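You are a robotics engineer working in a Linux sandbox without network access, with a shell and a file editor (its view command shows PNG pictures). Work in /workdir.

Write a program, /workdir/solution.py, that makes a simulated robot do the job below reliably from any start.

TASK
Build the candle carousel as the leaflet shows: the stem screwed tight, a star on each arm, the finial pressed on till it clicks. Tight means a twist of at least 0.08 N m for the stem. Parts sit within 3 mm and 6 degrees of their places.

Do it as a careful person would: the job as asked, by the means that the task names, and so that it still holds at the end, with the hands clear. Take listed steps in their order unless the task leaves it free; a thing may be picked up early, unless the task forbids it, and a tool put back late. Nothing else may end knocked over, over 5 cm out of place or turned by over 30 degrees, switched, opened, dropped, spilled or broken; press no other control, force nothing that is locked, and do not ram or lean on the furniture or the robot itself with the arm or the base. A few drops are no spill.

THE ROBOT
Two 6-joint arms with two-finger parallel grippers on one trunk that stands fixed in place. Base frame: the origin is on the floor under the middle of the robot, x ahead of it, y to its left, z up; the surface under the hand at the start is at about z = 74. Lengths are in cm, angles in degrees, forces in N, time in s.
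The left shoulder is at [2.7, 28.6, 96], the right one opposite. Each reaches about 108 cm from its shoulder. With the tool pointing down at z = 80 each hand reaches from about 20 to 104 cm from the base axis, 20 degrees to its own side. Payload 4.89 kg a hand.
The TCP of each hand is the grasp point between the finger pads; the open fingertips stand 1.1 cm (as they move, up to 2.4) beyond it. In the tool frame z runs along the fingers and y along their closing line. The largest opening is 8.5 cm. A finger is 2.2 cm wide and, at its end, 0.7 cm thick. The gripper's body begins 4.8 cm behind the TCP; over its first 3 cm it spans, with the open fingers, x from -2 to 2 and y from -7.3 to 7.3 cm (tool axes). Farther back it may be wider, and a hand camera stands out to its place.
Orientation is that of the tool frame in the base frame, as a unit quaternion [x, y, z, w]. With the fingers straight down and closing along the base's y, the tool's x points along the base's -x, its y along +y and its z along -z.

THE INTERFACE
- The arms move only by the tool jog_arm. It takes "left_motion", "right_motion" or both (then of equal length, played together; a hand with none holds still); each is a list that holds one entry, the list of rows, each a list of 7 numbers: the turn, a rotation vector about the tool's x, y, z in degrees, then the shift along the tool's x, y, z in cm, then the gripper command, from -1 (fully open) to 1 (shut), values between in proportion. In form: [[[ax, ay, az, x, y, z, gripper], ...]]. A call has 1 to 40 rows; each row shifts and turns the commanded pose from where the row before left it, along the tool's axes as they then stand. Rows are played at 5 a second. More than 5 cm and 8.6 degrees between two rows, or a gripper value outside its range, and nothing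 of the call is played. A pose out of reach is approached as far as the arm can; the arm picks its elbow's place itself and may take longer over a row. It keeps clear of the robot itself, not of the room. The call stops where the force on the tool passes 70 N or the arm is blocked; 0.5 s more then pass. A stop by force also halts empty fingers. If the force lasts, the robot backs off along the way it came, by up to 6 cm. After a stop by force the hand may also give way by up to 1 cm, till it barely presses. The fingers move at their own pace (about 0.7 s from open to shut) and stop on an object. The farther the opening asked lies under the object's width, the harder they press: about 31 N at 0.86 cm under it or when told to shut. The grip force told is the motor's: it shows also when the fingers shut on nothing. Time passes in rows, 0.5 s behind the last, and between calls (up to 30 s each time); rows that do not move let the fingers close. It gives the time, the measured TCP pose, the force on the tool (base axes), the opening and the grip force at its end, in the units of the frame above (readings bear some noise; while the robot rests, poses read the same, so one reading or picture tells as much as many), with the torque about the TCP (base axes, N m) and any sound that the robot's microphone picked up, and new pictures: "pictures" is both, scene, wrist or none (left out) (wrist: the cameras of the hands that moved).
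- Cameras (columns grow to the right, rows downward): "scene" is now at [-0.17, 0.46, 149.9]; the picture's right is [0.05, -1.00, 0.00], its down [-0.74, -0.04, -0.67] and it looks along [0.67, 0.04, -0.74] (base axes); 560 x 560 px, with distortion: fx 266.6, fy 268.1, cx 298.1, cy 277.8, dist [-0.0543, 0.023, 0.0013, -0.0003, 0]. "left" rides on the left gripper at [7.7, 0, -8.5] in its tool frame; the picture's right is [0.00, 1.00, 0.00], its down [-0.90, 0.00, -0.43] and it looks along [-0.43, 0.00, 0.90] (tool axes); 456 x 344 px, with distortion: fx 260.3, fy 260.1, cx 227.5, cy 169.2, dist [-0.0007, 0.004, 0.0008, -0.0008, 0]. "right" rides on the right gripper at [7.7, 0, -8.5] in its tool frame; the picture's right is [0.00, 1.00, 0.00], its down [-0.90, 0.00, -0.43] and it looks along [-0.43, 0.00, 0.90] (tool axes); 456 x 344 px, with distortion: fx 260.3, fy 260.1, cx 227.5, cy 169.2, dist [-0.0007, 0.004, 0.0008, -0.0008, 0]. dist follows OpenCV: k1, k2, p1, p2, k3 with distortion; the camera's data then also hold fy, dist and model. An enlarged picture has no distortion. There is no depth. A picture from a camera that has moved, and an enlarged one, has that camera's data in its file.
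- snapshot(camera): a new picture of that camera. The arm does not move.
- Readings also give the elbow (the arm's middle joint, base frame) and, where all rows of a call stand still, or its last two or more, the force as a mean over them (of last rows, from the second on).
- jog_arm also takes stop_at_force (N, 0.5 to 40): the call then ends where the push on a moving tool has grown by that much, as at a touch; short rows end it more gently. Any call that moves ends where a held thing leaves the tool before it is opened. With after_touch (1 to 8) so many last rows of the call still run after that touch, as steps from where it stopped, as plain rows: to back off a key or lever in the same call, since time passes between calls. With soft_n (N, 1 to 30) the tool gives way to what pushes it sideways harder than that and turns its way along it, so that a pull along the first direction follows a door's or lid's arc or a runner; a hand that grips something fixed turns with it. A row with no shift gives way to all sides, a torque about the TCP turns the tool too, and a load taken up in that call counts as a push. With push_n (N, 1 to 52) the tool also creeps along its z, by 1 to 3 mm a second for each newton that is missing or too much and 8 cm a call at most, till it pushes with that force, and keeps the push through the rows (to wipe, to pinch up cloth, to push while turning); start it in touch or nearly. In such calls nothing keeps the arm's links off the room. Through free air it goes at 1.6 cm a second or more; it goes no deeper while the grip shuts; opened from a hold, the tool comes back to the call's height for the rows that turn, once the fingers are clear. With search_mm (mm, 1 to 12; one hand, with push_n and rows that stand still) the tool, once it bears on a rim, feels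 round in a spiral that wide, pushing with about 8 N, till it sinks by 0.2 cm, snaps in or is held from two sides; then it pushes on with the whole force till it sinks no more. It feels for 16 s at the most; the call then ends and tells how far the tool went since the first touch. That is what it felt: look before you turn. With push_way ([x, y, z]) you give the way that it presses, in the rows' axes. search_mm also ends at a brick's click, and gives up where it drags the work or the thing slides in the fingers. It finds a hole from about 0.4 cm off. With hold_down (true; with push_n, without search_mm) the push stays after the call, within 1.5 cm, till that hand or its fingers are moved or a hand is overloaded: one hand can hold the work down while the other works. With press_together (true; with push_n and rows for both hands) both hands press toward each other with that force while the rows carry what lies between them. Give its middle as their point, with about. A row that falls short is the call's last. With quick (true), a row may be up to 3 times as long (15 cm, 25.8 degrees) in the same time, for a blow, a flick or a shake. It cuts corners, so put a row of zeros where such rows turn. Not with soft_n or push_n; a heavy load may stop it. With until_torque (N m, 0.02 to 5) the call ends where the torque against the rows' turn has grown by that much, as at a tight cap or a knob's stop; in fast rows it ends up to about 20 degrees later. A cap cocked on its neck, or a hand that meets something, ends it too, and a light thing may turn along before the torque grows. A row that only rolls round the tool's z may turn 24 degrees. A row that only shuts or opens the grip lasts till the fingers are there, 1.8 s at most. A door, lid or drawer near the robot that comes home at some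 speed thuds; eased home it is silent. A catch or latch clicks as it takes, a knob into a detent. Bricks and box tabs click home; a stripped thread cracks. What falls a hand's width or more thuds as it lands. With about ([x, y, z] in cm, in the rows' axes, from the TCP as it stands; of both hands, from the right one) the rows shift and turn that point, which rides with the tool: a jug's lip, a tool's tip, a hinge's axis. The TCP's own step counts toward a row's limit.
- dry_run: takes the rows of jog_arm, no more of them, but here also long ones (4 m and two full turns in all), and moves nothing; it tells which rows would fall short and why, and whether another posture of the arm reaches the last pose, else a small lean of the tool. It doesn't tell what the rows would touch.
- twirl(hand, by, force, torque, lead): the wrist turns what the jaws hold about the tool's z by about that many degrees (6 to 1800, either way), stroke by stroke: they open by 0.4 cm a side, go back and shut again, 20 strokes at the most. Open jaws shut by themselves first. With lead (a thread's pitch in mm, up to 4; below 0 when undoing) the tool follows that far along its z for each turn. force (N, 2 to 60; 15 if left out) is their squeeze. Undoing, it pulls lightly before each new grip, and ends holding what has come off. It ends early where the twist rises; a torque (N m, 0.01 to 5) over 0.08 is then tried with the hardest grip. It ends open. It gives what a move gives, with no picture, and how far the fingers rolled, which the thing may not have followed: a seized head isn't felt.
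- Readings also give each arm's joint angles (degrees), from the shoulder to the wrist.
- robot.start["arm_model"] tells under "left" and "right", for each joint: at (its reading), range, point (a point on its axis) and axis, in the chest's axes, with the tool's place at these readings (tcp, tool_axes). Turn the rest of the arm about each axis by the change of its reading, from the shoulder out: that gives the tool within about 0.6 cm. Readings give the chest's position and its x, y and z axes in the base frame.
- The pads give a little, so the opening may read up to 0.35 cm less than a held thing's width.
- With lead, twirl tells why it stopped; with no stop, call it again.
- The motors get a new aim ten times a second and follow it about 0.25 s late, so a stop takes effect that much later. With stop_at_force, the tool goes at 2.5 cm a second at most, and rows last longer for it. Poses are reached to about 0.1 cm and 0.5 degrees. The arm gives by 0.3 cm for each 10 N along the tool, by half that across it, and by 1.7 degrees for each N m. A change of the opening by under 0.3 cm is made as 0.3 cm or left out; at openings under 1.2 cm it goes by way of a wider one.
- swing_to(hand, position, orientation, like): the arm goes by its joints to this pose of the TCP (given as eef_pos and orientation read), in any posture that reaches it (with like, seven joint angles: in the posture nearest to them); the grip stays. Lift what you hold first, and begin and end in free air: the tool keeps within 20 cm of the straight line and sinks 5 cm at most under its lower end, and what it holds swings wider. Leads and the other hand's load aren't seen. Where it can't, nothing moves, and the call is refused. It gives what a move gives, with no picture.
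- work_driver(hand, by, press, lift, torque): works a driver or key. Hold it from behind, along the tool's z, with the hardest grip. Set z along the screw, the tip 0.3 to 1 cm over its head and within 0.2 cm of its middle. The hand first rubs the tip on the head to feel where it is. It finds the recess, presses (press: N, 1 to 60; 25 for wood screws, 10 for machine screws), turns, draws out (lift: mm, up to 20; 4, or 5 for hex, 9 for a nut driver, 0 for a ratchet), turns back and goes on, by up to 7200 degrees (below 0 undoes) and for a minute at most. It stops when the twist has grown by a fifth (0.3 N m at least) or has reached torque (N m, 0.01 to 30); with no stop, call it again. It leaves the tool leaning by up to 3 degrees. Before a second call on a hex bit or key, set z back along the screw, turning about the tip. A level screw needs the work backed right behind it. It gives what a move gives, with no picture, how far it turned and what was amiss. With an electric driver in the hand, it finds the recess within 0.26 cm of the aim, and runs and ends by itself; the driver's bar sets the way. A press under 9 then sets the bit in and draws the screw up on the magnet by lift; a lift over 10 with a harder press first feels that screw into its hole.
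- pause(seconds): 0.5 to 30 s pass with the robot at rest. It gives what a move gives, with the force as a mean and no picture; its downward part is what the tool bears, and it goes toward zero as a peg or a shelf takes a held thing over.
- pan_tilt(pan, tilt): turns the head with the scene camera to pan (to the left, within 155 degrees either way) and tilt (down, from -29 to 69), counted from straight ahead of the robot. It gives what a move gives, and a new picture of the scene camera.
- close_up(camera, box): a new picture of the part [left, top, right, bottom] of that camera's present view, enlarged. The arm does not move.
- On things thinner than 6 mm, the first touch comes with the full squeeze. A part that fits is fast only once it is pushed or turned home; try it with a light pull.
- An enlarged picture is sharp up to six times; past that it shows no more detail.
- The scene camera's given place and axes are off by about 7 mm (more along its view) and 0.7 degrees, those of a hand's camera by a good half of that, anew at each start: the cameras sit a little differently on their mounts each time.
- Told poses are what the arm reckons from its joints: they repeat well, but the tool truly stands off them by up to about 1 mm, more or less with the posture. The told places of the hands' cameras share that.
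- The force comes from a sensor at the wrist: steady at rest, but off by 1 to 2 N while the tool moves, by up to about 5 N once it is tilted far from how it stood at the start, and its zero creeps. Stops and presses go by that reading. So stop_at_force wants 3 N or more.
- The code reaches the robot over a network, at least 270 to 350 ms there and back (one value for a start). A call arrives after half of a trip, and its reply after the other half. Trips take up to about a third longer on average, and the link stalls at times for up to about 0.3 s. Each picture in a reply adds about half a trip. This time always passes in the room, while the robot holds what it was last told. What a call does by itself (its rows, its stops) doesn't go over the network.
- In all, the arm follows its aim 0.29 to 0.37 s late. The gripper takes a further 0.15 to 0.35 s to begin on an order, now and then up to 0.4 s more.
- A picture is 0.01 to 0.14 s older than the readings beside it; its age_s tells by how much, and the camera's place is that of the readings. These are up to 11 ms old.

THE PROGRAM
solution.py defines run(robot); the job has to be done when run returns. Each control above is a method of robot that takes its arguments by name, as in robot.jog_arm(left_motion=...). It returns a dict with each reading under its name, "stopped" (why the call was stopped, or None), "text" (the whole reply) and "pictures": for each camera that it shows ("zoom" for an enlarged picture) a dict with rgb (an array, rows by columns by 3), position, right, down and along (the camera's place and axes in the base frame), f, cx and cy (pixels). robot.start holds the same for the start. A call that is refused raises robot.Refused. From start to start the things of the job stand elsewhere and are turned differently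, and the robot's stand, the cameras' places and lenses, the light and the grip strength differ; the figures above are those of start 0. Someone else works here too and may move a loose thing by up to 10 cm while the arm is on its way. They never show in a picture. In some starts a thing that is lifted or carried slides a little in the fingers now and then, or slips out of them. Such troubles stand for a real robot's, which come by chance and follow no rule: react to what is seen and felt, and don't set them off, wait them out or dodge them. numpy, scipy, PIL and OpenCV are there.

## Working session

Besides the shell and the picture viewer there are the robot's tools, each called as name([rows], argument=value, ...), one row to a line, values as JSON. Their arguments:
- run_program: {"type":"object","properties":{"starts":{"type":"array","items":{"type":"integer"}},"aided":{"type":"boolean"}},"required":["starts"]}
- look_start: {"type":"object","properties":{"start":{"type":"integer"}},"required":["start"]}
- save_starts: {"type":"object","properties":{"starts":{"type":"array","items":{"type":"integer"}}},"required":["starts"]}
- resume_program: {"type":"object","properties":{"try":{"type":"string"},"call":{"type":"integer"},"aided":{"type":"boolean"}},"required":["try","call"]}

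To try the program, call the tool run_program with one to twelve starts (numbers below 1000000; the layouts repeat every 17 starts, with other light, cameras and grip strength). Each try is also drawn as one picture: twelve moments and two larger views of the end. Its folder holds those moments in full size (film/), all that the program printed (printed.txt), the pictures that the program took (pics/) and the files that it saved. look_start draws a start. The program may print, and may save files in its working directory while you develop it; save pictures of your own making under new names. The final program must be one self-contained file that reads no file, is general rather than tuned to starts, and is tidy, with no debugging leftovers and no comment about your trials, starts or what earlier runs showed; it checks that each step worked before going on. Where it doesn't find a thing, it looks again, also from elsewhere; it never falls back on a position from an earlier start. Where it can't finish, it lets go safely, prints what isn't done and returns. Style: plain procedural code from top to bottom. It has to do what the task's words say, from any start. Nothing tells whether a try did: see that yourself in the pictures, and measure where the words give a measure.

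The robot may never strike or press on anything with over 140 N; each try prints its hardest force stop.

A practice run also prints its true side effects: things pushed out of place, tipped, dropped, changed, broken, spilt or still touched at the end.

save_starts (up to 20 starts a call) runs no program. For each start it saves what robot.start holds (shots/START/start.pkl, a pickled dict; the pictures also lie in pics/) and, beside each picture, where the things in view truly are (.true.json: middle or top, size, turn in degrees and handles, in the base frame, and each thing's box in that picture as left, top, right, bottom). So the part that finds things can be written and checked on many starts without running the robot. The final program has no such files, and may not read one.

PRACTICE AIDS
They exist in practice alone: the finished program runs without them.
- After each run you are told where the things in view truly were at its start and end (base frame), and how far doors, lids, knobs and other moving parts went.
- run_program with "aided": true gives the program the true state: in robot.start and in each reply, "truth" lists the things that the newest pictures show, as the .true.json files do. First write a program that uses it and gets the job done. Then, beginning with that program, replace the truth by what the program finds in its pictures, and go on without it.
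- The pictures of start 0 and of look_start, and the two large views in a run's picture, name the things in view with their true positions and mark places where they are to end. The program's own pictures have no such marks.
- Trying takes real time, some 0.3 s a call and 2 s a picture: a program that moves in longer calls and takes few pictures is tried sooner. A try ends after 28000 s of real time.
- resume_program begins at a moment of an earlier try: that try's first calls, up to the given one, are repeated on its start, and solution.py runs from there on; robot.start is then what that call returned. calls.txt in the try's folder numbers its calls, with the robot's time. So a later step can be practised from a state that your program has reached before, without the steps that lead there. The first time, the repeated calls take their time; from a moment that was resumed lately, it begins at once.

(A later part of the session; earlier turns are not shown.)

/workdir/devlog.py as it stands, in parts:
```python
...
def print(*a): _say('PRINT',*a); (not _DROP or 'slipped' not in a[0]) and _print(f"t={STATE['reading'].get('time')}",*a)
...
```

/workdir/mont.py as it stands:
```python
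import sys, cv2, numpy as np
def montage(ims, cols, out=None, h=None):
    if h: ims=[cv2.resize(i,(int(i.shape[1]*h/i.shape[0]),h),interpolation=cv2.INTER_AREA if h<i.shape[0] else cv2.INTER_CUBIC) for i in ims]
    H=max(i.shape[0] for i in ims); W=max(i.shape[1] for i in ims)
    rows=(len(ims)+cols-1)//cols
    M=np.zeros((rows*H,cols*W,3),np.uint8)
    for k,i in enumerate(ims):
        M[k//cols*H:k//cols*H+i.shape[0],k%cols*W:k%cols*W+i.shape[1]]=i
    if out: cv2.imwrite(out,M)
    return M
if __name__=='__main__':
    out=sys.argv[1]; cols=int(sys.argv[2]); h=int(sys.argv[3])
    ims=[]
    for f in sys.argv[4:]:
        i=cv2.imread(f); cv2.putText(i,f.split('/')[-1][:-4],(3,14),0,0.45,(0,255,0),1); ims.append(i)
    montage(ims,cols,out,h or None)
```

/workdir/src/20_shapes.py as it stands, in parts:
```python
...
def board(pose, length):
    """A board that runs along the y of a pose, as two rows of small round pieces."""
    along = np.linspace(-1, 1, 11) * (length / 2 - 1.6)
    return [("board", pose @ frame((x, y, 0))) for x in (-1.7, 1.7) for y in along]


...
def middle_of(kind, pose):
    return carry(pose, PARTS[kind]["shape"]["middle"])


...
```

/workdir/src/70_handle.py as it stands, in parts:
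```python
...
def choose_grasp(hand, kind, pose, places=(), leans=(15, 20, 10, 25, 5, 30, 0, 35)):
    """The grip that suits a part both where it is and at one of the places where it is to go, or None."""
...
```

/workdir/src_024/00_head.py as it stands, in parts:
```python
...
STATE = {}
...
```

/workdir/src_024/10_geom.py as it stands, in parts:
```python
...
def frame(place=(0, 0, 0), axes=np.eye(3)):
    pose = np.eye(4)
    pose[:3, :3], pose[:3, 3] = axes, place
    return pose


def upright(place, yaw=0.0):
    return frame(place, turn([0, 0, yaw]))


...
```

run_program(starts=[34,35,36,37,38,39,40,41,42,43,44,45], aided=true)

```text
start 34: the program ran to its end; ended at 732 s after 315 calls; force stops 0; side effects: none; picture: runs/024_start34/film.png
truly, at the start (base frame, cm): carousel base middle [92.1, -2.8, 75.3], turned -89.0 degrees; red tea light middle [74.1, -16.7, 74.7], turned 152.0 degrees; red tea light middle [79.8, -24.3, 74.7], turned -152.0 degrees; red tea light middle [72.0, -29.3, 74.7], turned 176.0 degrees; three-armed crown middle [80.8, 22.2, 76.1], turned -93.0 degrees; star charm middle [92.9, -17.5, 78.9], turned -175.0 degrees; star charm middle [93.5, -24.5, 78.9], turned -175.0 degrees; star charm middle [94.0, -31.5, 78.9], turned -175.0 degrees; fan wheel middle [83.1, 34.1, 76.4], turned -93.0 degrees; stem middle [81.9, 12.2, 82.7], turned 177.0 degrees; finial middle [78.0, -40.1, 75.3], turned 167.0 degrees; star stand middle [93.7, -24.5, 77.6], turned -85.0 degrees; peg board middle [82.5, 23.1, 75.4], turned -93.0 degrees
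truly, at the end (base frame, cm): carousel base middle [74.1, -1.9, 75.3], turned -91.0 degrees; red tea light middle [78.4, -2.0, 75.6], turned 151.0 degrees; red tea light middle [72.0, 1.9, 75.6], turned -168.0 degrees; red tea light middle [71.8, -5.7, 75.6], turned -170.0 degrees; three-armed crown middle [72.5, -1.9, 86.5], turned -89.0 degrees; star charm middle [77.4, -7.5, 84.7], turned -59.0 degrees; star charm middle [67.5, -1.9, 84.7], turned 179.0 degrees; star charm middle [77.3, 3.8, 84.7], turned 60.0 degrees; fan wheel middle [74.1, -2.0, 88.6], turned -119.0 degrees; stem middle [74.1, -1.9, 83.2], turned 161.0 degrees; finial middle [74.1, -1.9, 91.2], turned 174.0 degrees; peg board middle [82.5, 23.1, 75.4], turned -93.0 degrees; star stand middle [93.7, -24.5, 77.6], turned -85.0 degrees
t=34.8 Setback: the base slipped out of the fingers.
t=630.6 Setback: the finial slipped out of the fingers.
t=726.2 The carousel is built.
real 1269s

start 35: the program ran to its end; ended at 873 s after 313 calls; force stops 0; side effects: none; picture: runs/024_start35/film.png
truly, at the start (base frame, cm): carousel base middle [87.9, -5.3, 75.3], turned -94.0 degrees; red tea light middle [72.3, -13.8, 74.7], turned 173.0 degrees; red tea light middle [85.0, -19.1, 74.7], turned -149.0 degrees; red tea light middle [83.7, -28.7, 74.7], turned 175.0 degrees; three-armed crown middle [89.6, 23.5, 76.1], turned -111.0 degrees; star charm middle [94.5, -18.7, 78.9], turned 180.0 degrees; star charm middle [94.5, -25.7, 78.9], turned 180.0 degrees; star charm middle [94.4, -32.7, 78.9], turned 180.0 degrees; fan wheel middle [95.3, 34.1, 76.4], turned -111.0 degrees; stem middle [87.5, 13.6, 82.7], turned 159.0 degrees; finial middle [94.0, -41.4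, 75.3], turned -171.0 degrees
truly, at the end (base frame, cm): carousel base middle [71.1, -2.1, 75.3], turned -95.0 degrees; red tea light middle [69.3, 1.9, 75.6], turned 137.0 degrees; red tea light middle [75.5, -2.5, 75.6], turned -124.0 degrees; red tea light middle [68.6, -5.8, 75.6], turned -161.0 degrees; three-armed crown middle [69.5, -2.0, 86.5], turned -96.0 degrees; star charm middle [94.5, -18.7, 78.9], turned 180.0 degrees; star charm middle [64.6, -1.5, 84.5], turned 174.0 degrees; star charm middle [75.0, 3.1, 84.5], turned 54.0 degrees; fan wheel middle [95.3, 34.1, 76.4], turned -110.0 degrees; stem middle [71.1, -2.1, 83.2], turned 155.0 degrees; finial middle [94.0, -41.4, 75.3], turned -171.0 degrees; peg board middle [91.4, 23.9, 75.4], turned -111.0 degrees; star stand middle [94.6, -25.7, 77.6], turned -90.0 degrees
t=498.3 Setback: no grip on the star is in reach.
t=591.5 Setback: the star was not where the fingers came down.
t=658.9 Setback: no grip on the star is in reach.
t=671.7 Setback: no grip on the star is in reach.
t=780.9 Setback: no grip on the star is in reach.
t=867.0 Setback: the star was not where the fingers came down.
t=867.0 Not done: the stars, the fan, the finial
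real 1476s

start 36: the program ran to its end; ended at 812 s after 362 calls; force stops 0; side effects: none; picture: runs/024_start36/film.png
truly, at the start (base frame, cm): carousel base middle [87.7, -7.7, 75.3], turned -76.0 degrees; red tea light middle [73.9, -14.0, 74.7], turned -162.0 degrees; red tea light middle [76.3, -24.8, 74.7], turned 169.0 degrees; red tea light middle [83.9, -35.4, 74.7], turned 169.0 degrees; three-armed crown middle [92.4, 24.7, 76.1], turned -102.0 degrees; star charm middle [94.1, -24.4, 78.9], turned -169.0 degrees; star charm middle [95.4, -31.3, 78.9], turned -169.0 degrees; star charm middle [96.7, -38.2, 78.9], turned -169.0 degrees; fan wheel middle [96.3, 36.2, 76.4], turned -102.0 degrees; stem middle [91.9, 14.6, 82.7], turned 168.0 degrees; finial middle [76.0, -42.6, 75.3], turned 159.0 degrees; star stand middle [95.6, -31.3, 77.6], turned -79.0 degrees
truly, at the end (base frame, cm): carousel base middle [71.7, -0.9, 75.3], turned -77.0 degrees; red tea light middle [76.0, 0.1, 75.6], turned -148.0 degrees; red tea light middle [68.6, 2.3, 75.6], turned 155.0 degrees; red tea light middle [70.5, -5.1, 75.6], turned -162.0 degrees; three-armed crown middle [70.1, -1.2, 86.5], turned -77.0 degrees; star charm middle [76.1, -5.6, 84.7], turned -47.0 degrees; star charm middle [65.2, -2.3, 84.7], turned -167.0 degrees; star charm middle [73.6, 5.5, 84.7], turned 72.0 degrees; fan wheel middle [71.7, -0.9, 88.6], turned -121.0 degrees; stem middle [71.7, -0.9, 83.2], turned 172.0 degrees; finial middle [71.7, -0.9, 91.2], turned -160.0 degrees; peg board middle [94.1, 25.4, 75.4], turned -102.0 degrees; star stand middle [95.6, -31.3, 77.6], turned -79.0 degrees
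t=105.6 Setback: the tea light slipped out of the fingers.
t=730.0 Setback: the finial slipped out of the fingers.
t=806.5 The carousel is built.
real 1375s

start 37: the program ran to its end; ended at 1007 s after 349 calls; force stops 0; side effects: none; picture: runs/024_start37/film.png
truly, at the start (base frame, cm): carousel base middle [85.6, -3.9, 75.3], turned -65.0 degrees; red tea light middle [75.8, -19.1, 74.7], turned 153.0 degrees; red tea light middle [76.1, -26.0, 74.7], turned 164.0 degrees; red tea light middle [75.8, -37.3, 74.7], turned -145.0 degrees; three-armed crown middle [89.3, 24.1, 76.1], turned -64.0 degrees; star charm middle [94.9, -27.5, 78.9], turned 167.0 degrees; star charm middle [93.4, -34.3, 78.9], turned 167.0 degrees; star charm middle [91.8, -41.1, 78.9], turned 167.0 degrees; fan wheel middle [85.6, 35.6, 76.4], turned -64.0 degrees; stem middle [95.1, 15.8, 82.7], turned -154.0 degrees; finial middle [71.4, -31.2, 75.3], turned -178.0 degrees; star stand middle [93.5, -34.3, 77.6], turned -103.0 degrees
truly, at the end (base frame, cm): carousel base middle [71.3, -2.0, 75.3], turned -66.0 degrees; red tea light middle [75.3, -0.2, 75.6], turned 147.0 degrees; red tea light middle [67.6, 0.5, 75.6], turned 174.0 degrees; red tea light middle [70.9, -6.4, 75.6], turned -106.0 degrees; three-armed crown middle [69.8, -2.7, 86.5], turned -67.0 degrees; star charm middle [94.9, -27.5, 78.9], turned 167.0 degrees; star charm middle [65.4, -4.6, 84.4], turned -157.0 degrees; star charm middle [72.2, 4.5, 84.6], turned 83.0 degrees; fan wheel middle [85.6, 35.6, 76.4], turned -64.0 degrees; stem middle [71.3, -2.0, 83.2], turned -160.0 degrees; finial middle [71.4, -31.2, 75.3], turned -178.0 degrees; peg board middle [90.4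, 25.7, 75.4], turned -64.0 degrees; star stand middle [93.5, -34.3, 77.6], turned -103.0 degrees
t=466.4 Setback: no grip on the star is in reach.
t=529.7 Setback: the star was not where the fingers came down.
t=599.6 Setback: the star was not where the fingers came down.
t=755.2 Setback: the star was not where the fingers came down.
t=912.3 Setback: no grip on the star is in reach.
t=1002.8 Setback: the star was not where the fingers came down.
t=1002.8 Not done: the stars, the fan, the finial
real 1691s

start 38: the program ran to its end; ended at 765 s after 316 calls; force stops 0; side effects: none; picture: runs/024_start38/film.png
truly, at the start (base frame, cm): carousel base middle [88.6, -3.5, 75.3], turned -77.0 degrees; red tea light middle [71.6, -14.9, 74.7], turned -145.0 degrees; red tea light middle [80.8, -27.4, 74.7], turned -163.0 degrees; red tea light middle [71.5, -32.4, 74.7], turned 154.0 degrees; three-armed crown middle [82.1, 21.2, 76.1], turned -100.0 degrees; star charm middle [95.3, -22.2, 78.9], turned 177.0 degrees; star charm middle [94.9, -29.2, 78.9], turned 177.0 degrees; star charm middle [94.5, -36.2, 78.9], turned 177.0 degrees; fan wheel middle [85.7, 32.8, 76.4], turned -100.0 degrees; stem middle [82.0, 11.1, 82.7], turned 170.0 degrees; finial middle [87.3, -45.9, 75.3], turned 148.0 degrees; peg board middle [83.9, 22.0, 75.4], turned -100.0 degrees
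truly, at the end (base frame, cm): carousel base middle [71.3, -2.0, 75.3], turned -77.0 degrees; red tea light middle [70.0, -6.3, 75.6], turned -131.0 degrees; red tea light middle [75.6, -1.1, 75.6], turned -135.0 degrees; red tea light middle [68.3, 1.2, 75.6], turned 152.0 degrees; three-armed crown middle [69.7, -2.3, 86.5], turned -78.0 degrees; star charm middle [75.7, -6.8, 84.7], turned -48.0 degrees; star charm middle [64.8, -3.3, 84.7], turned -169.0 degrees; star charm middle [73.3, 4.3, 84.7], turned 72.0 degrees; fan wheel middle [71.3, -2.0, 88.6], turned -123.0 degrees; stem middle [71.3, -2.0, 83.2], turned 169.0 degrees; finial middle [71.3, -2.0, 91.2], turned -169.0 degrees; peg board middle [83.9, 22.0, 75.4], turned -100.0 degrees; star stand middle [95.1, -29.2, 77.6], turned -93.0 degrees
t=365.6 Setback: no grip on the star is in reach.
t=758.7 The carousel is built.
real 1287s

start 39: the program ran to its end; ended at 753 s after 348 calls; force stops 0; side effects: none; picture: runs/024_start39/film.png
truly, at the start (base frame, cm): carousel base middle [88.8, -4.9, 75.3], turned -83.0 degrees; red tea light middle [72.6, -10.2, 74.7], turned 165.0 degrees; red tea light middle [73.0, -23.8, 74.7], turned 178.0 degrees; red tea light middle [81.1, -31.6, 74.7], turned -180.0 degrees; three-armed crown middle [75.7, 20.8, 76.1], turned -96.0 degrees; star charm middle [91.3, -23.2, 78.9], turned -178.0 degrees; star charm middle [91.5, -30.2, 78.9], turned -178.0 degrees; star charm middle [91.8, -37.2, 78.9], turned -178.0 degrees; fan wheel middle [78.5, 32.5, 76.4], turned -96.0 degrees; stem middle [76.2, 10.7, 82.7], turned 174.0 degrees; finial middle [78.6, -44.1, 75.3], turned 157.0 degrees; peg board middle [77.4, 21.6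, 75.4], turned -96.0 degrees; star stand middle [91.7, -30.2, 77.6], turned -88.0 degrees
truly, at the end (base frame, cm): carousel base middle [71.7, -0.4, 75.3], turned -84.0 degrees; red tea light middle [69.1, 3.2, 75.6], turned 80.0 degrees; red tea light middle [69.8, -4.5, 75.6], turned -162.0 degrees; red tea light middle [76.1, 0.1, 75.6], turned -159.0 degrees; three-armed crown middle [70.1, -0.6, 86.5], turned -83.0 degrees; star charm middle [75.6, -5.7, 84.7], turned -53.0 degrees; star charm middle [65.2, -1.1, 84.7], turned -175.0 degrees; star charm middle [74.3, 5.7, 84.7], turned 66.0 degrees; fan wheel middle [71.7, -0.4, 88.6], turned -142.0 degrees; stem middle [71.7, -0.4, 83.2], turned 165.0 degrees; finial middle [71.7, -0.4, 91.2], turned -168.0 degrees; peg board middle [77.4, 21.6, 75.4], turned -96.0 degrees; star stand middle [91.7, -30.2, 77.6], turned -88.0 degrees
t=384.3 Setback: the crown slipped out of the fingers.
t=747.8 The carousel is built.
real 1311s

start 40: the program ran to its end; ended at 677 s after 289 calls; force stops 0; side effects: none; picture: runs/024_start40/film.png
truly, at the start (base frame, cm): carousel base middle [87.1, -4.4, 75.3], turned -65.0 degrees; red tea light middle [81.9, -18.1, 74.7], turned -161.0 degrees; red tea light middle [77.0, -24.5, 74.7], turned -174.0 degrees; red tea light middle [84.0, -24.6, 74.7], turned -158.0 degrees; three-armed crown middle [82.8, 19.8, 76.1], turned -96.0 degrees; star charm middle [93.8, -28.7, 78.9], turned -175.0 degrees; star charm middle [94.5, -35.6, 78.9], turned -175.0 degrees; star charm middle [95.1, -42.6, 78.9], turned -175.0 degrees; fan wheel middle [85.7, 31.5, 76.4], turned -96.0 degrees; stem middle [83.3, 9.6, 82.7], turned 174.0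 degrees; finial middle [77.0, -29.3, 75.3], turned 168.0 degrees; peg board middle [84.5, 20.6, 75.4], turned -96.0 degrees; star stand middle [94.6, -35.6, 77.6], turned -85.0 degrees
truly, at the end (base frame, cm): carousel base middle [71.2, -2.0, 75.3], turned -65.0 degrees; red tea light middle [70.8, -6.4, 75.6], turned -137.0 degrees; red tea light middle [67.7, 0.6, 75.6], turned 135.0 degrees; red tea light middle [75.3, -0.2, 75.6], turned -119.0 degrees; three-armed crown middle [69.8, -2.6, 86.5], turned -66.0 degrees; star charm middle [76.6, -5.8, 84.7], turned -34.0 degrees; star charm middle [65.2, -4.6, 84.7], turned -155.0 degrees; star charm middle [71.9, 4.6, 84.7], turned 86.0 degrees; fan wheel middle [71.2, -2.0, 88.6], turned -127.0 degrees; stem middle [71.2, -2.0, 83.2], turned 169.0 degrees; finial middle [71.2, -2.0, 91.2], turned -168.0 degrees; peg board middle [84.5, 20.6, 75.4], turned -96.0 degrees; star stand middle [94.6, -35.6, 77.6], turned -85.0 degrees
t=671.5 The carousel is built.
real 1126s

start 41: the program ran to its end; ended at 846 s after 322 calls; force stops 0; side effects: none; picture: runs/024_start41/film.png
truly, at the start (base frame, cm): carousel base middle [88.9, -5.7, 75.3], turned -114.0 degrees; red tea light middle [75.5, -13.9, 74.7], turned -155.0 degrees; red tea light middle [83.3, -27.4, 74.7], turned -168.0 degrees; red tea light middle [74.5, -35.3, 74.7], turned 165.0 degrees; three-armed crown middle [90.4, 23.1, 76.1], turned -66.0 degrees; star charm middle [93.9, -21.4, 78.9], turned -179.0 degrees; star charm middle [94.0, -28.4, 78.9], turned -179.0 degrees; star charm middle [94.2, -35.4, 78.9], turned -179.0 degrees; fan wheel middle [87.1, 34.7, 76.4], turned -66.0 degrees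; stem middle [95.9, 14.6, 82.7], turned -156.0 degrees; finial middle [88.7, -42.3, 75.3], turned 153.0 degrees; star stand middle [94.2, -28.4, 77.6], turned -89.0 degrees; peg board middle [91.5, 24.6, 75.4], turned -66.0 degrees
truly, at the end (base frame, cm): carousel base middle [71.1, -2.0, 75.3], turned -114.0 degrees; red tea light middle [70.7, 2.3, 75.6], turned -120.0 degrees; red tea light middle [75.2, -3.9, 75.6], turned -147.0 degrees; red tea light middle [67.6, -4.6, 75.6], turned -174.0 degrees; three-armed crown middle [69.7, -1.4, 86.5], turned -113.0 degrees; star charm middle [71.9, -8.5, 84.7], turned -82.0 degrees; star charm middle [65.1, 0.6, 84.7], turned 155.0 degrees; star charm middle [76.4, 1.9, 84.7], turned 35.0 degrees; fan wheel middle [71.1, -2.0, 88.6], turned -99.0 degrees; stem middle [71.1, -2.0, 83.2], turned -166.0 degrees; finial middle [71.1, -2.0, 91.2], turned 82.0 degrees; peg board middle [91.5, 24.6, 75.4], turned -66.0 degrees; star stand middle [94.2, -28.4, 77.6], turned -89.0 degrees
t=458.6 Setback: the star slipped out of the fingers.
t=733.2 Setback: the finial slipped out of the fingers.
t=839.6 The carousel is built.
real 1419s

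start 42: the program ran to its end; ended at 693 s after 292 calls; force stops 0; side effects: none; picture: runs/024_start42/film.png
truly, at the start (base frame, cm): carousel base middle [85.4, -4.6, 75.3], turned -91.0 degrees; red tea light middle [79.4, -18.9, 74.7], turned 173.0 degrees; red tea light middle [86.5, -27.0, 74.7], turned 165.0 degrees; red tea light middle [70.6, -21.9, 74.7], turned -149.0 degrees; three-armed crown middle [91.2, 23.5, 76.1], turned -114.0 degrees; star charm middle [99.1, -22.9, 78.9], turned 166.0 degrees; star charm middle [97.4, -29.7, 78.9], turned 166.0 degrees; star charm middle [95.6, -36.5, 78.9], turned 166.0 degrees; fan wheel middle [97.6, 33.8, 76.4], turned -114.0 degrees; stem middle [88.5, 13.7, 82.7], turned 156.0 degrees; finial middle [85.2, -43.2, 75.3], turned -173.0 degrees
truly, at the end (base frame, cm): carousel base middle [71.2, -2.0, 75.3], turned -91.0 degrees; red tea light middle [68.8, -5.8, 75.6], turned 172.0 degrees; red tea light middle [75.5, -2.2, 75.6], turned 179.0 degrees; red tea light middle [69.0, 1.9, 75.6], turned -165.0 degrees; three-armed crown middle [69.6, -2.0, 86.5], turned -91.0 degrees; star charm middle [74.3, -7.8, 84.7], turned -61.0 degrees; star charm middle [64.6, -1.8, 84.7], turned 177.0 degrees; star charm middle [74.6, 3.6, 84.7], turned 58.0 degrees; fan wheel middle [71.2, -2.0, 88.6], turned -150.0 degrees; stem middle [71.2, -2.0, 83.2], turned 139.0 degrees; finial middle [71.2, -2.0, 91.2], turned -138.0 degrees; peg board middle [93.0, 23.7, 75.4], turned -114.0 degrees; star stand middle [97.5, -29.8, 77.6], turned -104.0 degrees
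t=612.9 Setback: the finial was not where the fingers came down.
t=687.2 The carousel is built.
real 1201s

start 43: the program ran to its end; ended at 653 s after 282 calls; force stops 0; side effects: none; picture: runs/024_start43/film.png
truly, at the start (base frame, cm): carousel base middle [89.3, -8.0, 75.3], turned -90.0 degrees; red tea light middle [74.0, -16.4, 74.7], turned -153.0 degrees; red tea light middle [83.7, -27.5, 74.7], turned 150.0 degrees; red tea light middle [75.0, -27.5, 74.7], turned -150.0 degrees; three-armed crown middle [89.7, 19.4, 76.1], turned -66.0 degrees; star charm middle [94.9, -21.6, 78.9], turned 178.0 degrees; star charm middle [94.7, -28.6, 78.9], turned 178.0 degrees; star charm middle [94.5, -35.6, 78.9], turned 178.0 degrees; fan wheel middle [86.3, 31.0, 76.4], turned -66.0 degrees; stem middle [95.3, 11.0, 82.7], turned -156.0 degrees; finial middle [80.8, -44.6, 75.3], turned -179.0 degrees; star stand middle [94.9, -28.6, 77.6], turned -92.0 degrees
truly, at the end (base frame, cm): carousel base middle [71.3, -2.0, 75.3], turned -90.0 degrees; red tea light middle [75.6, -2.0, 75.6], turned -153.0 degrees; red tea light middle [69.0, 1.8, 75.6], turned 135.0 degrees; red tea light middle [69.1, -5.8, 75.6], turned -135.0 degrees; three-armed crown middle [69.7, -1.9, 86.5], turned -90.0 degrees; star charm middle [74.5, -7.6, 84.7], turned -60.0 degrees; star charm middle [64.7, -1.9, 84.7], turned 179.0 degrees; star charm middle [74.6, 3.7, 84.7], turned 59.0 degrees; fan wheel middle [71.3, -2.0, 88.6], turned -105.0 degrees; stem middle [71.3, -2.0, 83.2], turned -171.0 degrees; finial middle [71.3, -2.0, 91.2], turned -149.0 degrees; peg board middle [90.8, 21.0, 75.4], turned -66.0 degrees; star stand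 middle [94.9, -28.6, 77.6], turned -92.0 degrees
t=647.0 The carousel is built.
real 1112s

start 44: the program ran to its end; ended at 755 s after 336 calls; force stops 0; side effects: none; picture: runs/024_start44/film.png
truly, at the start (base frame, cm): carousel base middle [90.9, -7.8, 75.3], turned -89.0 degrees; red tea light middle [74.7, -11.7, 74.7], turned -170.0 degrees; red tea light middle [83.5, -23.1, 74.7], turned 166.0 degrees; red tea light middle [83.9, -34.6, 74.7], turned 169.0 degrees; three-armed crown middle [77.1, 20.4, 76.1], turned -65.0 degrees; star charm middle [93.2, -27.3, 78.9], turned -179.0 degrees; star charm middle [93.3, -34.3, 78.9], turned -179.0 degrees; star charm middle [93.4, -41.3, 78.9], turned -179.0 degrees; fan wheel middle [73.5, 31.9, 76.4], turned -65.0 degrees; stem middle [82.8, 12.0, 82.7], turned -155.0 degrees; finial middle [78.9, -34.4, 75.3], turned -165.0 degrees; peg board middle [78.2, 22.0, 75.4], turned -65.0 degrees
truly, at the end (base frame, cm): carousel base middle [71.6, 0.3, 75.3], turned -91.0 degrees; red tea light middle [69.5, 4.2, 75.6], turned 158.0 degrees; red tea light middle [69.3, -3.5, 75.6], turned 180.0 degrees; red tea light middle [76.0, 0.2, 75.6], turned -162.0 degrees; three-armed crown middle [70.0, 0.3, 86.5], turned -90.0 degrees; star charm middle [74.9, -5.3, 84.7], turned -59.0 degrees; star charm middle [65.1, 0.3, 84.7], turned -180.0 degrees; star charm middle [74.8, 6.1, 84.7], turned 60.0 degrees; fan wheel middle [71.6, 0.3, 88.6], turned -104.0 degrees; stem middle [71.6, 0.3, 83.2], turned -156.0 degrees; finial middle [71.6, 0.3, 91.2], turned -137.0 degrees; peg board middle [78.2, 22.0, 75.4], turned -65.0 degrees; star stand middle [93.5, -34.3, 77.6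], turned -89.0 degrees
t=749.5 The carousel is built.
real 1383s

start 45: the program ran to its end; ended at 654 s after 274 calls; force stops 0; side effects: none; picture: runs/024_start45/film.png
truly, at the start (base frame, cm): carousel base middle [85.5, -5.9, 75.3], turned -57.0 degrees; red tea light middle [79.8, -21.2, 74.7], turned 169.0 degrees; red tea light middle [77.2, -28.9, 74.7], turned 170.0 degrees; red tea light middle [85.3, -39.6, 74.7], turned -172.0 degrees; three-armed crown middle [88.5, 19.3, 76.1], turned -101.0 degrees; star charm middle [93.4, -24.5, 78.9], turned -178.0 degrees; star charm middle [93.6, -31.5, 78.9], turned -178.0 degrees; star charm middle [93.9, -38.4, 78.9], turned -178.0 degrees; fan wheel middle [92.5, 30.7, 76.4], turned -101.0 degrees; stem middle [88.1, 9.2, 82.7], turned 169.0 degrees; finial middle [79.4, -40.6, 75.3], turned 169.0 degrees; peg board middle [90.3, 19.9, 75.4], turned -101.0 degrees
truly, at the end (base frame, cm): carousel base middle [71.3, -2.0, 75.3], turned -57.0 degrees; red tea light middle [71.6, -6.3, 75.6], turned -144.0 degrees; red tea light middle [67.4, 0.1, 75.6], turned -172.0 degrees; red tea light middle [75.0, 0.4, 75.6], turned -139.0 degrees; three-armed crown middle [71.3, -0.3, 86.5], turned -179.0 degrees; star charm middle [77.0, -5.1, 84.7], turned -29.0 degrees; star charm middle [65.6, -5.3, 84.7], turned -149.0 degrees; star charm middle [71.2, 4.7, 84.7], turned 91.0 degrees; fan wheel middle [71.2, -2.0, 88.6], turned -134.0 degrees; stem middle [71.3, -2.0, 83.2], turned 156.0 degrees; finial middle [71.3, -2.0, 91.2], turned -158.0 degrees; peg board middle [90.3, 19.9, 75.4], turned -101.0 degrees; star stand middle [93.8, -31.4, 77.6], turned -88.0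 degrees
t=648.4 The carousel is built.
real 1090s
```

```bash
cd /workdir && cat lg.sh; grep -n "PRINT" runs/024_start35/log.txt; awk -F'[][|]' '$3>=440 && $3<=600' runs/024_start35/log.txt | cut -c1-170
```

```text
#!/bin/sh
# lg.sh RUN from to : log lines between two call numbers
awk -v a=$2 -v b=$3 -F'[[|]' '$2+0>=a && $2+0<=b' /workdir/runs/$1/log.txt | sed 's/ d (.*s$//; s/stopped in row \([0-9]*\).*/stop \1/; s/|[0-9.]*\] */] /' | cut -c1-${4:-130}
161:[205|498.3] PRINT Setback: no grip on the star is in reach.
197:[233|591.5] PRINT Setback: the star was not where the fingers came down.
225:[251|658.9] PRINT Setback: no grip on the star is in reach.
236:[257|671.7] PRINT Setback: no grip on the star is in reach.
277:[289|780.9] PRINT Setback: no grip on the star is in reach.
305:[310|867.0] PRINT Setback: the star was not where the fingers came down.
306:[310|867.0] PRINT Not done: the stars, the fan, the finial
[179|440.8]    sight crown 0.66 (71.10 -2.13 85.68) yaw 54.8 tilt 3.3 d (-0.02 -0.01 0.13) (-0.1 2.9 -0.2) 0.4s
[180|440.8]    sight star 0.69 (74.83 3.13 85.76) yaw 54.6 tilt 3.4 d (0.00 -0.04 -0.03) (-0.1 3.4 -0.3) 0.9s
[180|440.8] is_seated star True d (0.00 -0.04 -0.03) tilt 3.4 dyaw -0.3
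[180|440.8] choose_grasp star att (2 -15 -1 -4) lean 15
[182|451.6]    sight star 0.59 (94.63 -25.68 80.30) yaw 179.3 tilt 0.1 d (-0.17 -0.08 -0.00) (-0.0 0.1 1.3) 0.2s
[182|451.6] is_seated star False d (29.86 -24.20 -5.49) tilt 0.1 dyaw 4.5
[182|451.6] choose_grasp star att (1 -14 5 18) lean 15
[182|451.6] choose_hand right
[185|456.8]    sight star 0.62 (94.68 -25.67 80.31) yaw 179.6 tilt 0.2 d (0.05 0.00 0.01) (0.0 0.1 0.3) 0.3s
[185|456.8] home_in miss (-0.074 0.004 0.011)
[186|459.2] set_fingers 0.0 -> 1.15 F(1.0 0.1 -1.8)
[190|470.9]    sight crown 0.53 (71.11 -2.13 85.69) yaw 54.9 tilt 3.3 d (0.02 -0.00 0.01) (0.2 -0.0 0.0) 0.5s
[191|470.9]    measure_load star 0.64 (65.89 -5.85 92.33) yaw 174.1 tilt 0.3 d (0.02 -0.03 -0.01) (0.1 0.2 -1.0) 0.6s
[191|470.9]    measure_load star 0.64 (65.88 -5.85 92.34) yaw 174.1 tilt 0.3 d (0.01 -0.03 -0.01) (0.1 0.2 -1.0) 0.4s
[197|483.3] home_in miss (0.037 -0.043 0.032)
[198|487.5]     jog_arm r (64.51 -1.50 88.52) F (0.6 -0.3 -0.2) gap 1.15 stopped in row 17 (right hand): the force on the tool changed by as much as was asked; the 
[199|487.5]    measure_load star 0.58 (64.74 -1.43 85.74) yaw 174.5 tilt 0.3 d (-0.02 -0.00 0.02) (-0.1 -0.0 -0.2) 0.7s
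[199|487.5]    measure_load star 0.58 (64.75 -1.43 85.73) yaw 174.6 tilt 0.4 d (-0.00 0.00 0.00) (-0.1 -0.1 -0.2) 0.5s
[199|487.5] is_seated star True d (-0.04 0.05 -0.06) tilt 0.4 dyaw -0.3
[200|490.6] set_fingers 2.1 -> 2.2 F(0.6 -0.2 -0.9)
[202|492.4]    sight crown 0.56 (71.14 -2.13 85.71) yaw 54.2 tilt 3.5 d (0.02 0.00 0.02) (-3.1 -1.6 -0.7) 0.9s
[203|492.4]    sight star 0.66 (64.76 -1.44 85.91) yaw 173.6 tilt 3.5 d (0.03 -0.04 0.12) (2.9 2.0 -1.0) 0.7s
[203|492.4] is_seated star True d (0.03 -0.04 0.12) tilt 3.5 dyaw -0.6
[203|492.4] choose_grasp star att (6 -15 0 2) lean 15
[205|498.3]    sight star 0.56 (94.67 -18.69 80.34) yaw 179.6 tilt 0.1 d (-0.38 -0.09 0.04) (-0.1 0.0 1.6) 0.3s
[205|498.3] is_seated star False d (20.95 -10.82 -5.46) tilt 0.1 dyaw -114.6
[205|498.3] choose_grasp star none
[205|498.3] choose_grasp star none
[205|498.3] choose_hand None
[205|498.3] PRINT Setback: no grip on the star is in reach.
[210|504.9] changed_places (100.0 -21.2) (100.4 12.8) (100.8 24.8) (88.8 -0.4) (90.4 59.6)
[210|504.9] survey sta(94.6 -32.6) sta(94.8 -25.6) sta(95.0 -18.6) bas(71.2 -2.0) fan(94.8 32.0) fin(94.0 -41.6)
[212|509.2]    recognise star 0.56 (99.20 -19.42 75.18) yaw 179.7 tilt 91.9 d (1.22 -1.29 -2.01) (0.7 -1.2 1.8) 0.6s
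[212|509.2]    recognise star 0.36 (97.48 -18.33 77.83) yaw 179.6 tilt 87.4 d (-0.50 -0.20 0.64) (-4.6 -1.3 1.6) 0.4s
[214|518.8]    recognise star 0.50 (99.32 -22.65 74.90) yaw 179.8 tilt 84.5 d (1.60 -1.17 -2.74) (-3.4 -0.0 2.0) 1.1s
[214|518.8]    recognise star 0.35 (99.69 -22.90 74.31) yaw 179.7 tilt 83.1 d (1.96 -1.42 -3.34) (-5.0 -0.1 1.9) 1.0s
[216|526.1]    recognise star 0.59 (98.18 -21.71 77.00) yaw 179.7 tilt 82.8 d (0.37 0.68 -0.65) (-0.1 0.2 -2.0) 0.7s
[216|526.1]    recognise star 0.41 (98.71 -24.56 76.00) yaw 179.6 tilt 83.0 d (0.89 -2.18 -1.64) (0.1 0.1 -2.0) 0.5s
[216|526.1]    search_place star 0.47 (98.34 -21.93 76.51) yaw 179.7 tilt 84.8 d (0.16 -0.23 -0.49) (2.0 0.4 -2.9) 0.2s
[216|526.1]    search_place star 0.56 (98.39 -21.98 76.61) yaw 179.7 tilt 84.6 d (0.05 -0.05 0.10) (0.0 -0.4 2.9) 0.2s
[216|526.1] search_place None right
[219|536.1]    recognise star 0.75 (100.73 10.14 82.08) yaw 95.5 tilt 70.8 d (0.50 0.02 -0.03) (-0.2 0.3 -2.4) 0.5s
[219|536.1]    recognise star 0.46 (99.74 10.45 82.60) yaw 95.5 tilt 70.8 d (-0.49 0.33 0.49) (-0.2 0.4 -2.4) 0.4s
[221|546.8]    recognise star 0.57 (100.92 12.75 83.55) yaw 95.6 tilt 72.7 d (0.44 -0.16 -0.26) (0.1 -0.1 -0.4) 0.6s
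[221|546.8]    recognise star 0.39 (101.34 12.79 83.54) yaw 95.6 tilt 72.4 d (0.86 -0.13 -0.27) (-0.2 -0.1 -0.4) 0.4s
[223|554.0]    recognise star 0.05 (100.29 13.49 84.16) yaw 105.7 tilt 69.2 d (-0.38 -0.26 0.27) (0.2 -0.7 0.5) 0.8s
[223|554.0]    recognise star 0.04 (100.44 13.60 84.06) yaw 107.0 tilt 72.3 d (-0.23 -0.16 0.17) (0.9 2.9 -4.9) 0.3s
[223|554.0]    search_place star 0.57 (100.23 13.33 84.23) yaw 95.6 tilt 67.6 d (-0.06 -0.17 0.07) (1.7 -4.1 -8.6) 0.2s
[223|554.0]    search_place star 0.05 (100.42 13.44 84.14) yaw 96.3 tilt 67.5 d (0.18 0.12 -0.09) (-1.2 0.9 -0.4) 0.0s
[223|554.0] search_place None left
[225|561.8]    recognise star 0.56 (96.91 28.14 76.94) yaw 159.3 tilt 93.3 d (-0.06 -0.10 0.13) (5.5 -1.2 -4.9) 0.5s
[225|561.8]    recognise star 0.36 (96.00 26.72 77.85) yaw 159.3 tilt 68.3 d (-0.97 -1.52 1.05) (-21.3 -0.0 -5.0) 0.4s
[227|572.4]    recognise star 0.66 (95.55 28.95 79.03) yaw 159.3 tilt 66.5 d (0.08 0.29 0.05) (-4.5 -1.9 2.3) 0.7s
[227|572.4]    recognise star 0.42 (96.82 28.71 76.91) yaw 159.3 tilt 67.4 d (1.34 0.05 -2.07) (-3.5 -1.8 2.4) 1.1s
[229|579.3]    recognise star 0.56 (97.84 28.61 75.15) yaw 159.4 tilt 69.0 d (2.05 1.45 -3.36) (0.1 -0.7 -2.6) 0.8s
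[229|579.3]    recognise star 0.39 (95.85 27.11 78.48) yaw 159.4 tilt 69.6 d (0.06 -0.05 -0.02) (0.8 -0.7 -2.6) 0.6s
[229|579.3]    search_place star 0.50 (95.74 28.25 78.32) yaw 159.3 tilt 71.3 d (-0.11 1.14 -0.16) (0.2 3.3 -8.5) 0.2s
[229|579.3]    search_place star 0.55 (96.02 27.24 78.20) yaw 159.4 tilt 70.0 d (0.28 -1.02 -0.13) (0.2 -3.3 8.5) 0.2s
[229|579.3] search_place (96.97 27.74 76.42) yaw 159.4 tilt 70.7 left
[229|579.3] is_seated star False d (23.25 35.61 -9.38) tilt 70.7 dyaw -134.8
[229|579.3] choose_grasp star none
[229|579.3] choose_hand None
[229|579.3] any_grip star att (0 -29 -6 -11) w 5.6 at (0.32 1.61 -0.86)
[229|579.3] choose_grasp star att (6 11 -29 -112) lean -40
[232|589.0]    sight star 0.09 (96.00 28.34 76.42) yaw 162.2 tilt 70.7 d (-0.97 0.60 0.01) (-1.0 2.4 0.9) 0.6s
[233|591.5] PRINT Setback: the star was not where the fingers came down.
[237|596.0] changed_places (82.8 6.4) (100.0 4.0) (102.8 -7.2) (93.2 -5.2) (101.6 17.2)
[237|596.0] survey sta(94.6 -32.6) sta(94.8 -25.6) sta(95.0 -18.6) bas(71.2 -2.4) fan(95.6 33.6) fin(94.4 -41.6)
```

```bash
cd /workdir && awk -F'[][|]' '$3>=335 && $3<=420' runs/024_start38/log.txt | cut -c1-170; diff src_020/50_arms.py src/50_arms.py; diff src_020/70_handle.py src/70_handle.py | head -80
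```

```text
[142|344.4] home_in miss (0.003 0.058 0.020)
[143|350.8]     jog_arm l (70.93 -1.98 88.74) F (0.5 -1.1 1.2) gap 1.51 stopped in row 28 (left hand): the force on the tool changed by as much as was asked; the  
[144|350.8]    measure_load crown 0.55 (71.24 -2.03 85.56) yaw 73.1 tilt 0.3 d (-0.01 0.00 0.01) (0.2 0.0 0.2) 0.5s
[144|350.8] is_seated crown True d (-0.07 0.02 -0.02) tilt 0.3 dyaw -0.1
[145|353.4] set_fingers 2.5 -> 2.52 F(0.4 -1.0 0.8)
[147|355.2]    sight crown 0.57 (71.27 -2.04 85.56) yaw 73.2 tilt 0.3 d (-0.04 0.01 -0.02) (0.3 0.0 0.0) 0.6s
[147|355.2] is_seated crown True d (-0.04 0.01 -0.02) tilt 0.3 dyaw 0.0
[151|361.2] survey sta(95.0 -36.2) sta(95.2 -29.2) sta(95.4 -22.2) bas(71.2 -2.0) fan(85.6 32.4) fin(87.2 -46.0)
[151|361.2] choose_grasp star att (-5 -15 1 3) lean 15
[153|365.6]    sight star 0.55 (94.73 -36.27 80.28) yaw 176.8 tilt 0.1 d (-0.23 -0.08 -0.02) (-0.0 0.1 -1.2) 0.3s
[153|365.6] is_seated star False d (21.60 -40.36 -5.63) tilt 0.1 dyaw 103.6
[153|365.6] choose_grasp star none
[153|365.6] choose_hand None
[153|365.6] PRINT Setback: no grip on the star is in reach.
[158|372.2] changed_places (102.8 13.6) (102.8 -8.0)
[158|372.2] survey sta(94.6 -36.2) sta(94.8 -29.2) sta(95.0 -22.2) bas(71.2 -2.0) fan(85.6 32.4) fin(87.2 -46.0)
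[160|376.9]    recognise star 0.39 (100.54 7.86 80.81) yaw 73.8 tilt 54.8 d (-1.10 -1.30 -0.84) (-8.3 -9.7 -8.4) 0.4s
[160|376.9]    recognise star 0.22 (101.14 9.18 81.68) yaw 139.2 tilt 53.7 d (-0.50 0.01 0.03) (25.3 -7.1 45.6) 0.2s
[162|385.7]    recognise star 0.53 (101.06 6.46 81.41) yaw 56.8 tilt 74.7 d (-0.51 0.64 0.59) (-1.3 1.2 -3.8) 0.6s
[162|385.7]    recognise star 0.26 (101.28 6.17 81.12) yaw 56.8 tilt 73.5 d (-0.30 0.35 0.30) (0.0 1.2 -3.7) 0.4s
[164|393.4]    recognise star 0.09 (101.48 4.01 80.40) yaw 56.0 tilt 59.7 d (0.51 0.38 -0.60) (3.4 8.9 -3.5) 0.4s
[164|393.4]    recognise star 0.09 (101.38 3.94 80.47) yaw 57.4 tilt 58.8 d (0.41 0.31 -0.52) (4.2 8.2 -2.2) 0.3s
[164|393.4]    search_place star 0.57 (101.37 5.83 80.58) yaw 56.8 tilt 61.7 d (-0.11 1.81 0.18) (-1.5 1.6 4.1) 0.2s
[164|393.4]    search_place star 0.02 (101.11 5.92 80.15) yaw 58.1 tilt 59.4 d (-0.26 0.09 -0.42) (1.9 -1.2 0.4) 0.0s
[164|393.4] search_place None left
[167|405.5]    recognise star 0.56 (103.06 -8.87 79.54) yaw -164.0 tilt 67.2 d (1.17 0.52 -1.33) (-4.8 5.0 0.6) 0.5s
[167|405.5]    recognise star 0.34 (100.51 -10.56 81.64) yaw -162.8 tilt 68.2 d (-1.39 -1.17 0.77) (92.6 2.5 -2.8) 0.5s
[169|415.4]    recognise star 0.70 (99.29 -8.29 81.34) yaw -164.1 tilt 65.3 d (-0.30 0.15 0.13) (3.6 -0.4 -0.4) 0.6s
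[169|415.4]    recognise star 0.54 (99.22 -8.23 81.37) yaw -164.0 tilt 64.7 d (-0.37 0.21 0.16) (4.9 -0.4 -0.4) 0.4s
140d139
<         STATE["falls"].append(STATE["left at"][:3, 3])
187,188c186,194
<     load = STATE["held"][hand]
<     return np.vstack([balls, np.pad(extent(*load), ((0, 0), (0, 1)))]) if load else balls
---
>     if STATE["held"][hand] is None:
>         return balls
>     kind, held = STATE["held"][hand]
>     points = extent(kind, held)
>     if kind == "stem":
>         # Held aslant, its heavy foot sags between the pads.
>         levers = norm(carry(pose, points)[:, :2] - carry(pose, 1.8 * UP)[:2], axis=1)
>         points = np.vstack([points, points - 0.5 * np.outer(np.maximum(levers - 1.5, 0), pose[2, :3])])
>     return np.vstack([balls, np.pad(points, ((0, 0), (0, 1)))])
200,201c206,211
<     drums = []
<     for kind, pose in [*STATE["loose"], *STATE["peg board"], *carousel(), *also]:
---
>     drums, known = [], carousel()
>     loose = [(kind, pose) for kind, pose in STATE["loose"]
>              if kind != "base" or not known or flat_distance(pose[:3, 3], STATE["base"][:3, 3]) > 2]
>     for kind, pose in [*loose, *STATE["peg board"], *known, *also]:
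>         points, middle = extent(kind, pose), middle_of(kind, pose)
>         own = [(*middle[:2], norm(points[:, :2] - middle[:2], axis=1).max(), points[:, 2].max())]
203,209c213,217
<             for x, y, _, radius, _, top in PARTS[kind]["shape"]["solids"]:
<                 drums.append((*carry(pose, (x, y, 0))[:2], radius, pose[2, 3] + top))
<         else:
<             points, middle = extent(kind, pose), middle_of(kind, pose)
<             drums.append((*middle[:2], norm(points[:, :2] - middle[:2], axis=1).max(), points[:, 2].max()))
<     if clear_of is not None:
<         drums = [drum for drum in drums if flat_distance(drum, clear_of) > drum[2] or drum[3] < clear_of[2]]
---
>             own = [(*carry(pose, (x, y, 0))[:2], radius, pose[2, 3] + top)
>                    for x, y, _, radius, _, top in PARTS[kind]["shape"]["solids"]]
>         if clear_of is not None and points[:, 2].min() < clear_of[2] + 3:
>             own = [drum for drum in own if flat_distance(drum, clear_of) > drum[2] or drum[3] < clear_of[2]]
>         drums += own
2a3
> # How much wider than a part the fingers open for it.
4a6,8
> # How far aside of, below and above its seat a part may seem to be when it is in it.
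> LEEWAY = {"tea light": (0.5, 0.3, 0.42), "star": (0.45, 0.6, 0.45), "finial": (0.25, 0.3, 0.42)}
> 
23,25c27,30
<     downward = azimuth(-pose[2, :3])
<     return [(abs(lean - 55) / 20 - beyond, grip_pose(width, low, downward + 90 - 90 * side, side * lean, beyond))
<             for lean in range(25, 81, 5) for side in (1, -1) for beyond in (0.8, 0.65, 0.5, 0.35)]
---
>     downward, levels = azimuth(-pose[2, :3]), (6.0, 7.0, 8.0) if kind == "stem" else (low,)
>     return [(abs(lean - 55) / 20 - beyond + (level - levels[0]) / 2,
>              grip_pose(width, level, downward + 90 - 90 * side, side * lean, beyond))
>             for level, lean, side, beyond in product(levels, range(25, 81, 5), (1, -1), (0.8, 0.65, 0.5, 0.35))]
40,44c45,46
<     under = drums[:, 3] < carry(grip, (0, 0, fingertip(width + SPARE)))[2]
<     room = clearance(grip, hand_body(width + SPARE), drums[~under])
<     if room < 0.05 or clearance(grip, hand_body(width), drums[under]) < 0.1:
<         return np.inf
<     if clearance(grip, arm_body(hand, grip), drums) < 1:
---
>     opened, shut = hand_body(width + SPARE), hand_body(width)
>     if clearance(grip, np.vstack([opened, shut]), drums) < 0.07 or clearance(grip, arm_body(hand, grip), drums) < 1:
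45a48
>     room = clearance(grip, opened, drums[drums[:, 3] > carry(grip, (0, 0, fingertip(width + SPARE)))[2]])
47c50
<     return abs(attitude(hand, grip)[3]) / 90 + 2 * max(0, 1.5 - room) + 2 * misses
---
>     return abs(attitude(hand, grip)[3]) / 90 + 2 * max(0, 1.5 - room) + 8 * max(0, 0.5 - room) + 2 * misses
74c77,78
<     options = [(cost + part_strain(hand, kind, pose @ grasp, drums), grasp) for cost, grasp in grasps(kind, pose, leans)]
---
>     options = [(cost + part_strain(hand, kind, pose @ grasp, drums), grasp)
>                for cost, grasp in grasps(kind, pose, leans)]
98a103,104
>                 if pose is None and STATE["mishaps"] and kind != "star":
>                     pose = search_place(hand, kind, middle_of(kind, guess))
188a195,202
> def put_back(hand):
>     """Set the held part down where it was taken."""
>     grip = STATE["taken"][-1][1] @ inv(STATE["held"][hand][1])
>     travel(hand, shifted(grip, 3 * UP))
>     let_go(hand, set_down=True)
>     STATE["missed grips"].append(grip)
> 
> 
191c205
<     aside, below, above = {"star": (0.45, 0.6, 0.45), "tea light": (0.25, 0.3, 0.42)}.get(kind, (0.25, 0.3, 0.3))
---
>     aside, below, above = LEEWAY.get(kind, (0.25, 0.3, 0.3))
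248c262,263
<             raise Setback(f"the seat of the {kind} is out of reach")
---
>             put_back(hand)
>             raise Setback(f"the seat of the {kind} is out of reach with this grip")
```

```bash
cd /workdir && cat show.py ld.py; cat > t_post.py <<'E'
from ld import *
STATE.update({"base":None,"built":[],"peg board":[],"missed grips":[]})
stand=upright((95.2,-29.2,74),178)
STATE["loose"]=board(stand,22)+[("post",stand@frame((0,y,0))) for y in (7,0,-7)]
pose=upright((94.73,-36.27,80.28),176.8)
print(middle_of('star',pose), [p[:2,3] for k,p in STATE['loose'] if k=='post'])
print(choose_grasp('right','star',pose) is None)
STATE["loose"]=board(stand,22)
print(choose_grasp('right','star',pose) is None)
E
python3 t_post.py
```

```text
"""dev: python3 show.py RUN call call ... -> v/show.png : the pictures of these fits with the fitted outline"""
from ld import *
def views(run):
    rec=pickle.load(open(f'/workdir/runs/{run}/rec.pkl','rb')); out={}
    for f in rec['fits']:
        c=rec['calls'][f['call']-1]; pics=c[2]['pictures']; p=pics.get('zoom') or list(pics.values())[0]
        out[f['call']]=(p,f)
    return rec,out
def getview(p,f):
    v=make_view(p,f['camera']); v['boxes']=f['boxes']; v['screens']=f['screens']; return v
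if __name__=='__main__':
    rec,V=views(sys.argv[1]); ims=[]
    for a in sys.argv[2:]:
        raw=a.endswith('r'); k=int(a.rstrip('r'))
        if k in V:
            p,f=V[k]; v=getview(p,f)
            im=draw(v,[] if raw else [(PARTS[f['kind']]['shape'],f['pose'])],spacing=5)
            cv2.putText(im,f"{k} {f['kind']} {f['score']:.2f}",(4,16),0,0.55,(0,255,255),1)
        else:
            pics=rec['calls'][k-1][2]['pictures']; p=pics.get('zoom') or list(pics.values())[0]
            im=cv2.convertScaleAbs(p['rgb'][::-1,::-1,::-1],alpha=1.3); cv2.putText(im,f"{k}",(4,16),0,0.55,(0,255,255),1)
        ims.append(im)
    montage(ims,min(3,len(ims)),'/workdir/v/show.png',344)
"""dev: load the sources into this namespace"""
import glob,pickle,sys,time
from mont import montage
exec('\n'.join(open(f).read() for f in sorted(glob.glob('/workdir/src/*.py'))))
np.set_printoptions(precision=2,suppress=True,linewidth=170)
class Fake:
    class Refused(Exception): pass
    def __init__(s,rec,k=0): s.start=rec['start']; s.calls=rec['calls']; s.k=k
    def __getattr__(s,name):
        def f(**a):
            c=s.calls[s.k]; s.k+=1
            assert c[0]==name,(s.k,c[0],name)
            return c[2]
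        return f
def draw(view,items,scale=1,gain=1.3,flip=True,spacing=4):
    im=cv2.convertScaleAbs(view['rgb'][:,:,::-1],alpha=gain)
    im=cv2.resize(im,None,fx=scale,fy=scale,interpolation=cv2.INTER_CUBIC)
    for k,(m,T) in enumerate(items):
        _,px,n=outline(m,T,view,spacing)
        for p in px:
            q=((p+0.5)*scale-0.5).round().astype(int)
            im[q[1]:q[1]+(2 if scale>1 else 1),q[0]:q[0]+(2 if scale>1 else 1)]=[(0,255,0),(255,0,255),(255,255,0)][k%3]
    return im[::-1,::-1].copy() if flip else im
NAMES={'carousel base':'base','red tea light':'tea light','three-armed crown':'crown','star charm':'star','fan wheel':'fan','stem':'stem','finial':'finial'}
def true_pose(t):
    k=NAMES.get(t['name']); c=np.array(t['centre'],float); y=t['yaw']; z=t['foot_top_z'][0]
    if k=='crown': return k,upright([*(c+1.6*heading(y+90))[:2],z],y+270)
    if k=='star': return k,upright([*(c-0.2*heading(y))[:2],t['foot_top_z'][1]-1.4],y)
    return k,upright([c[0],c[1],z],y+90)
[ 94.33 -36.25  79.95] [array([ 94.96, -36.2 ]), array([ 95.2, -29.2]), array([ 95.44, -22.2 ])]
True
False
```

```bash
cd /workdir && python3 show.py 024_start35 225 227 229 219 221 212
```

```text
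(no output)
```

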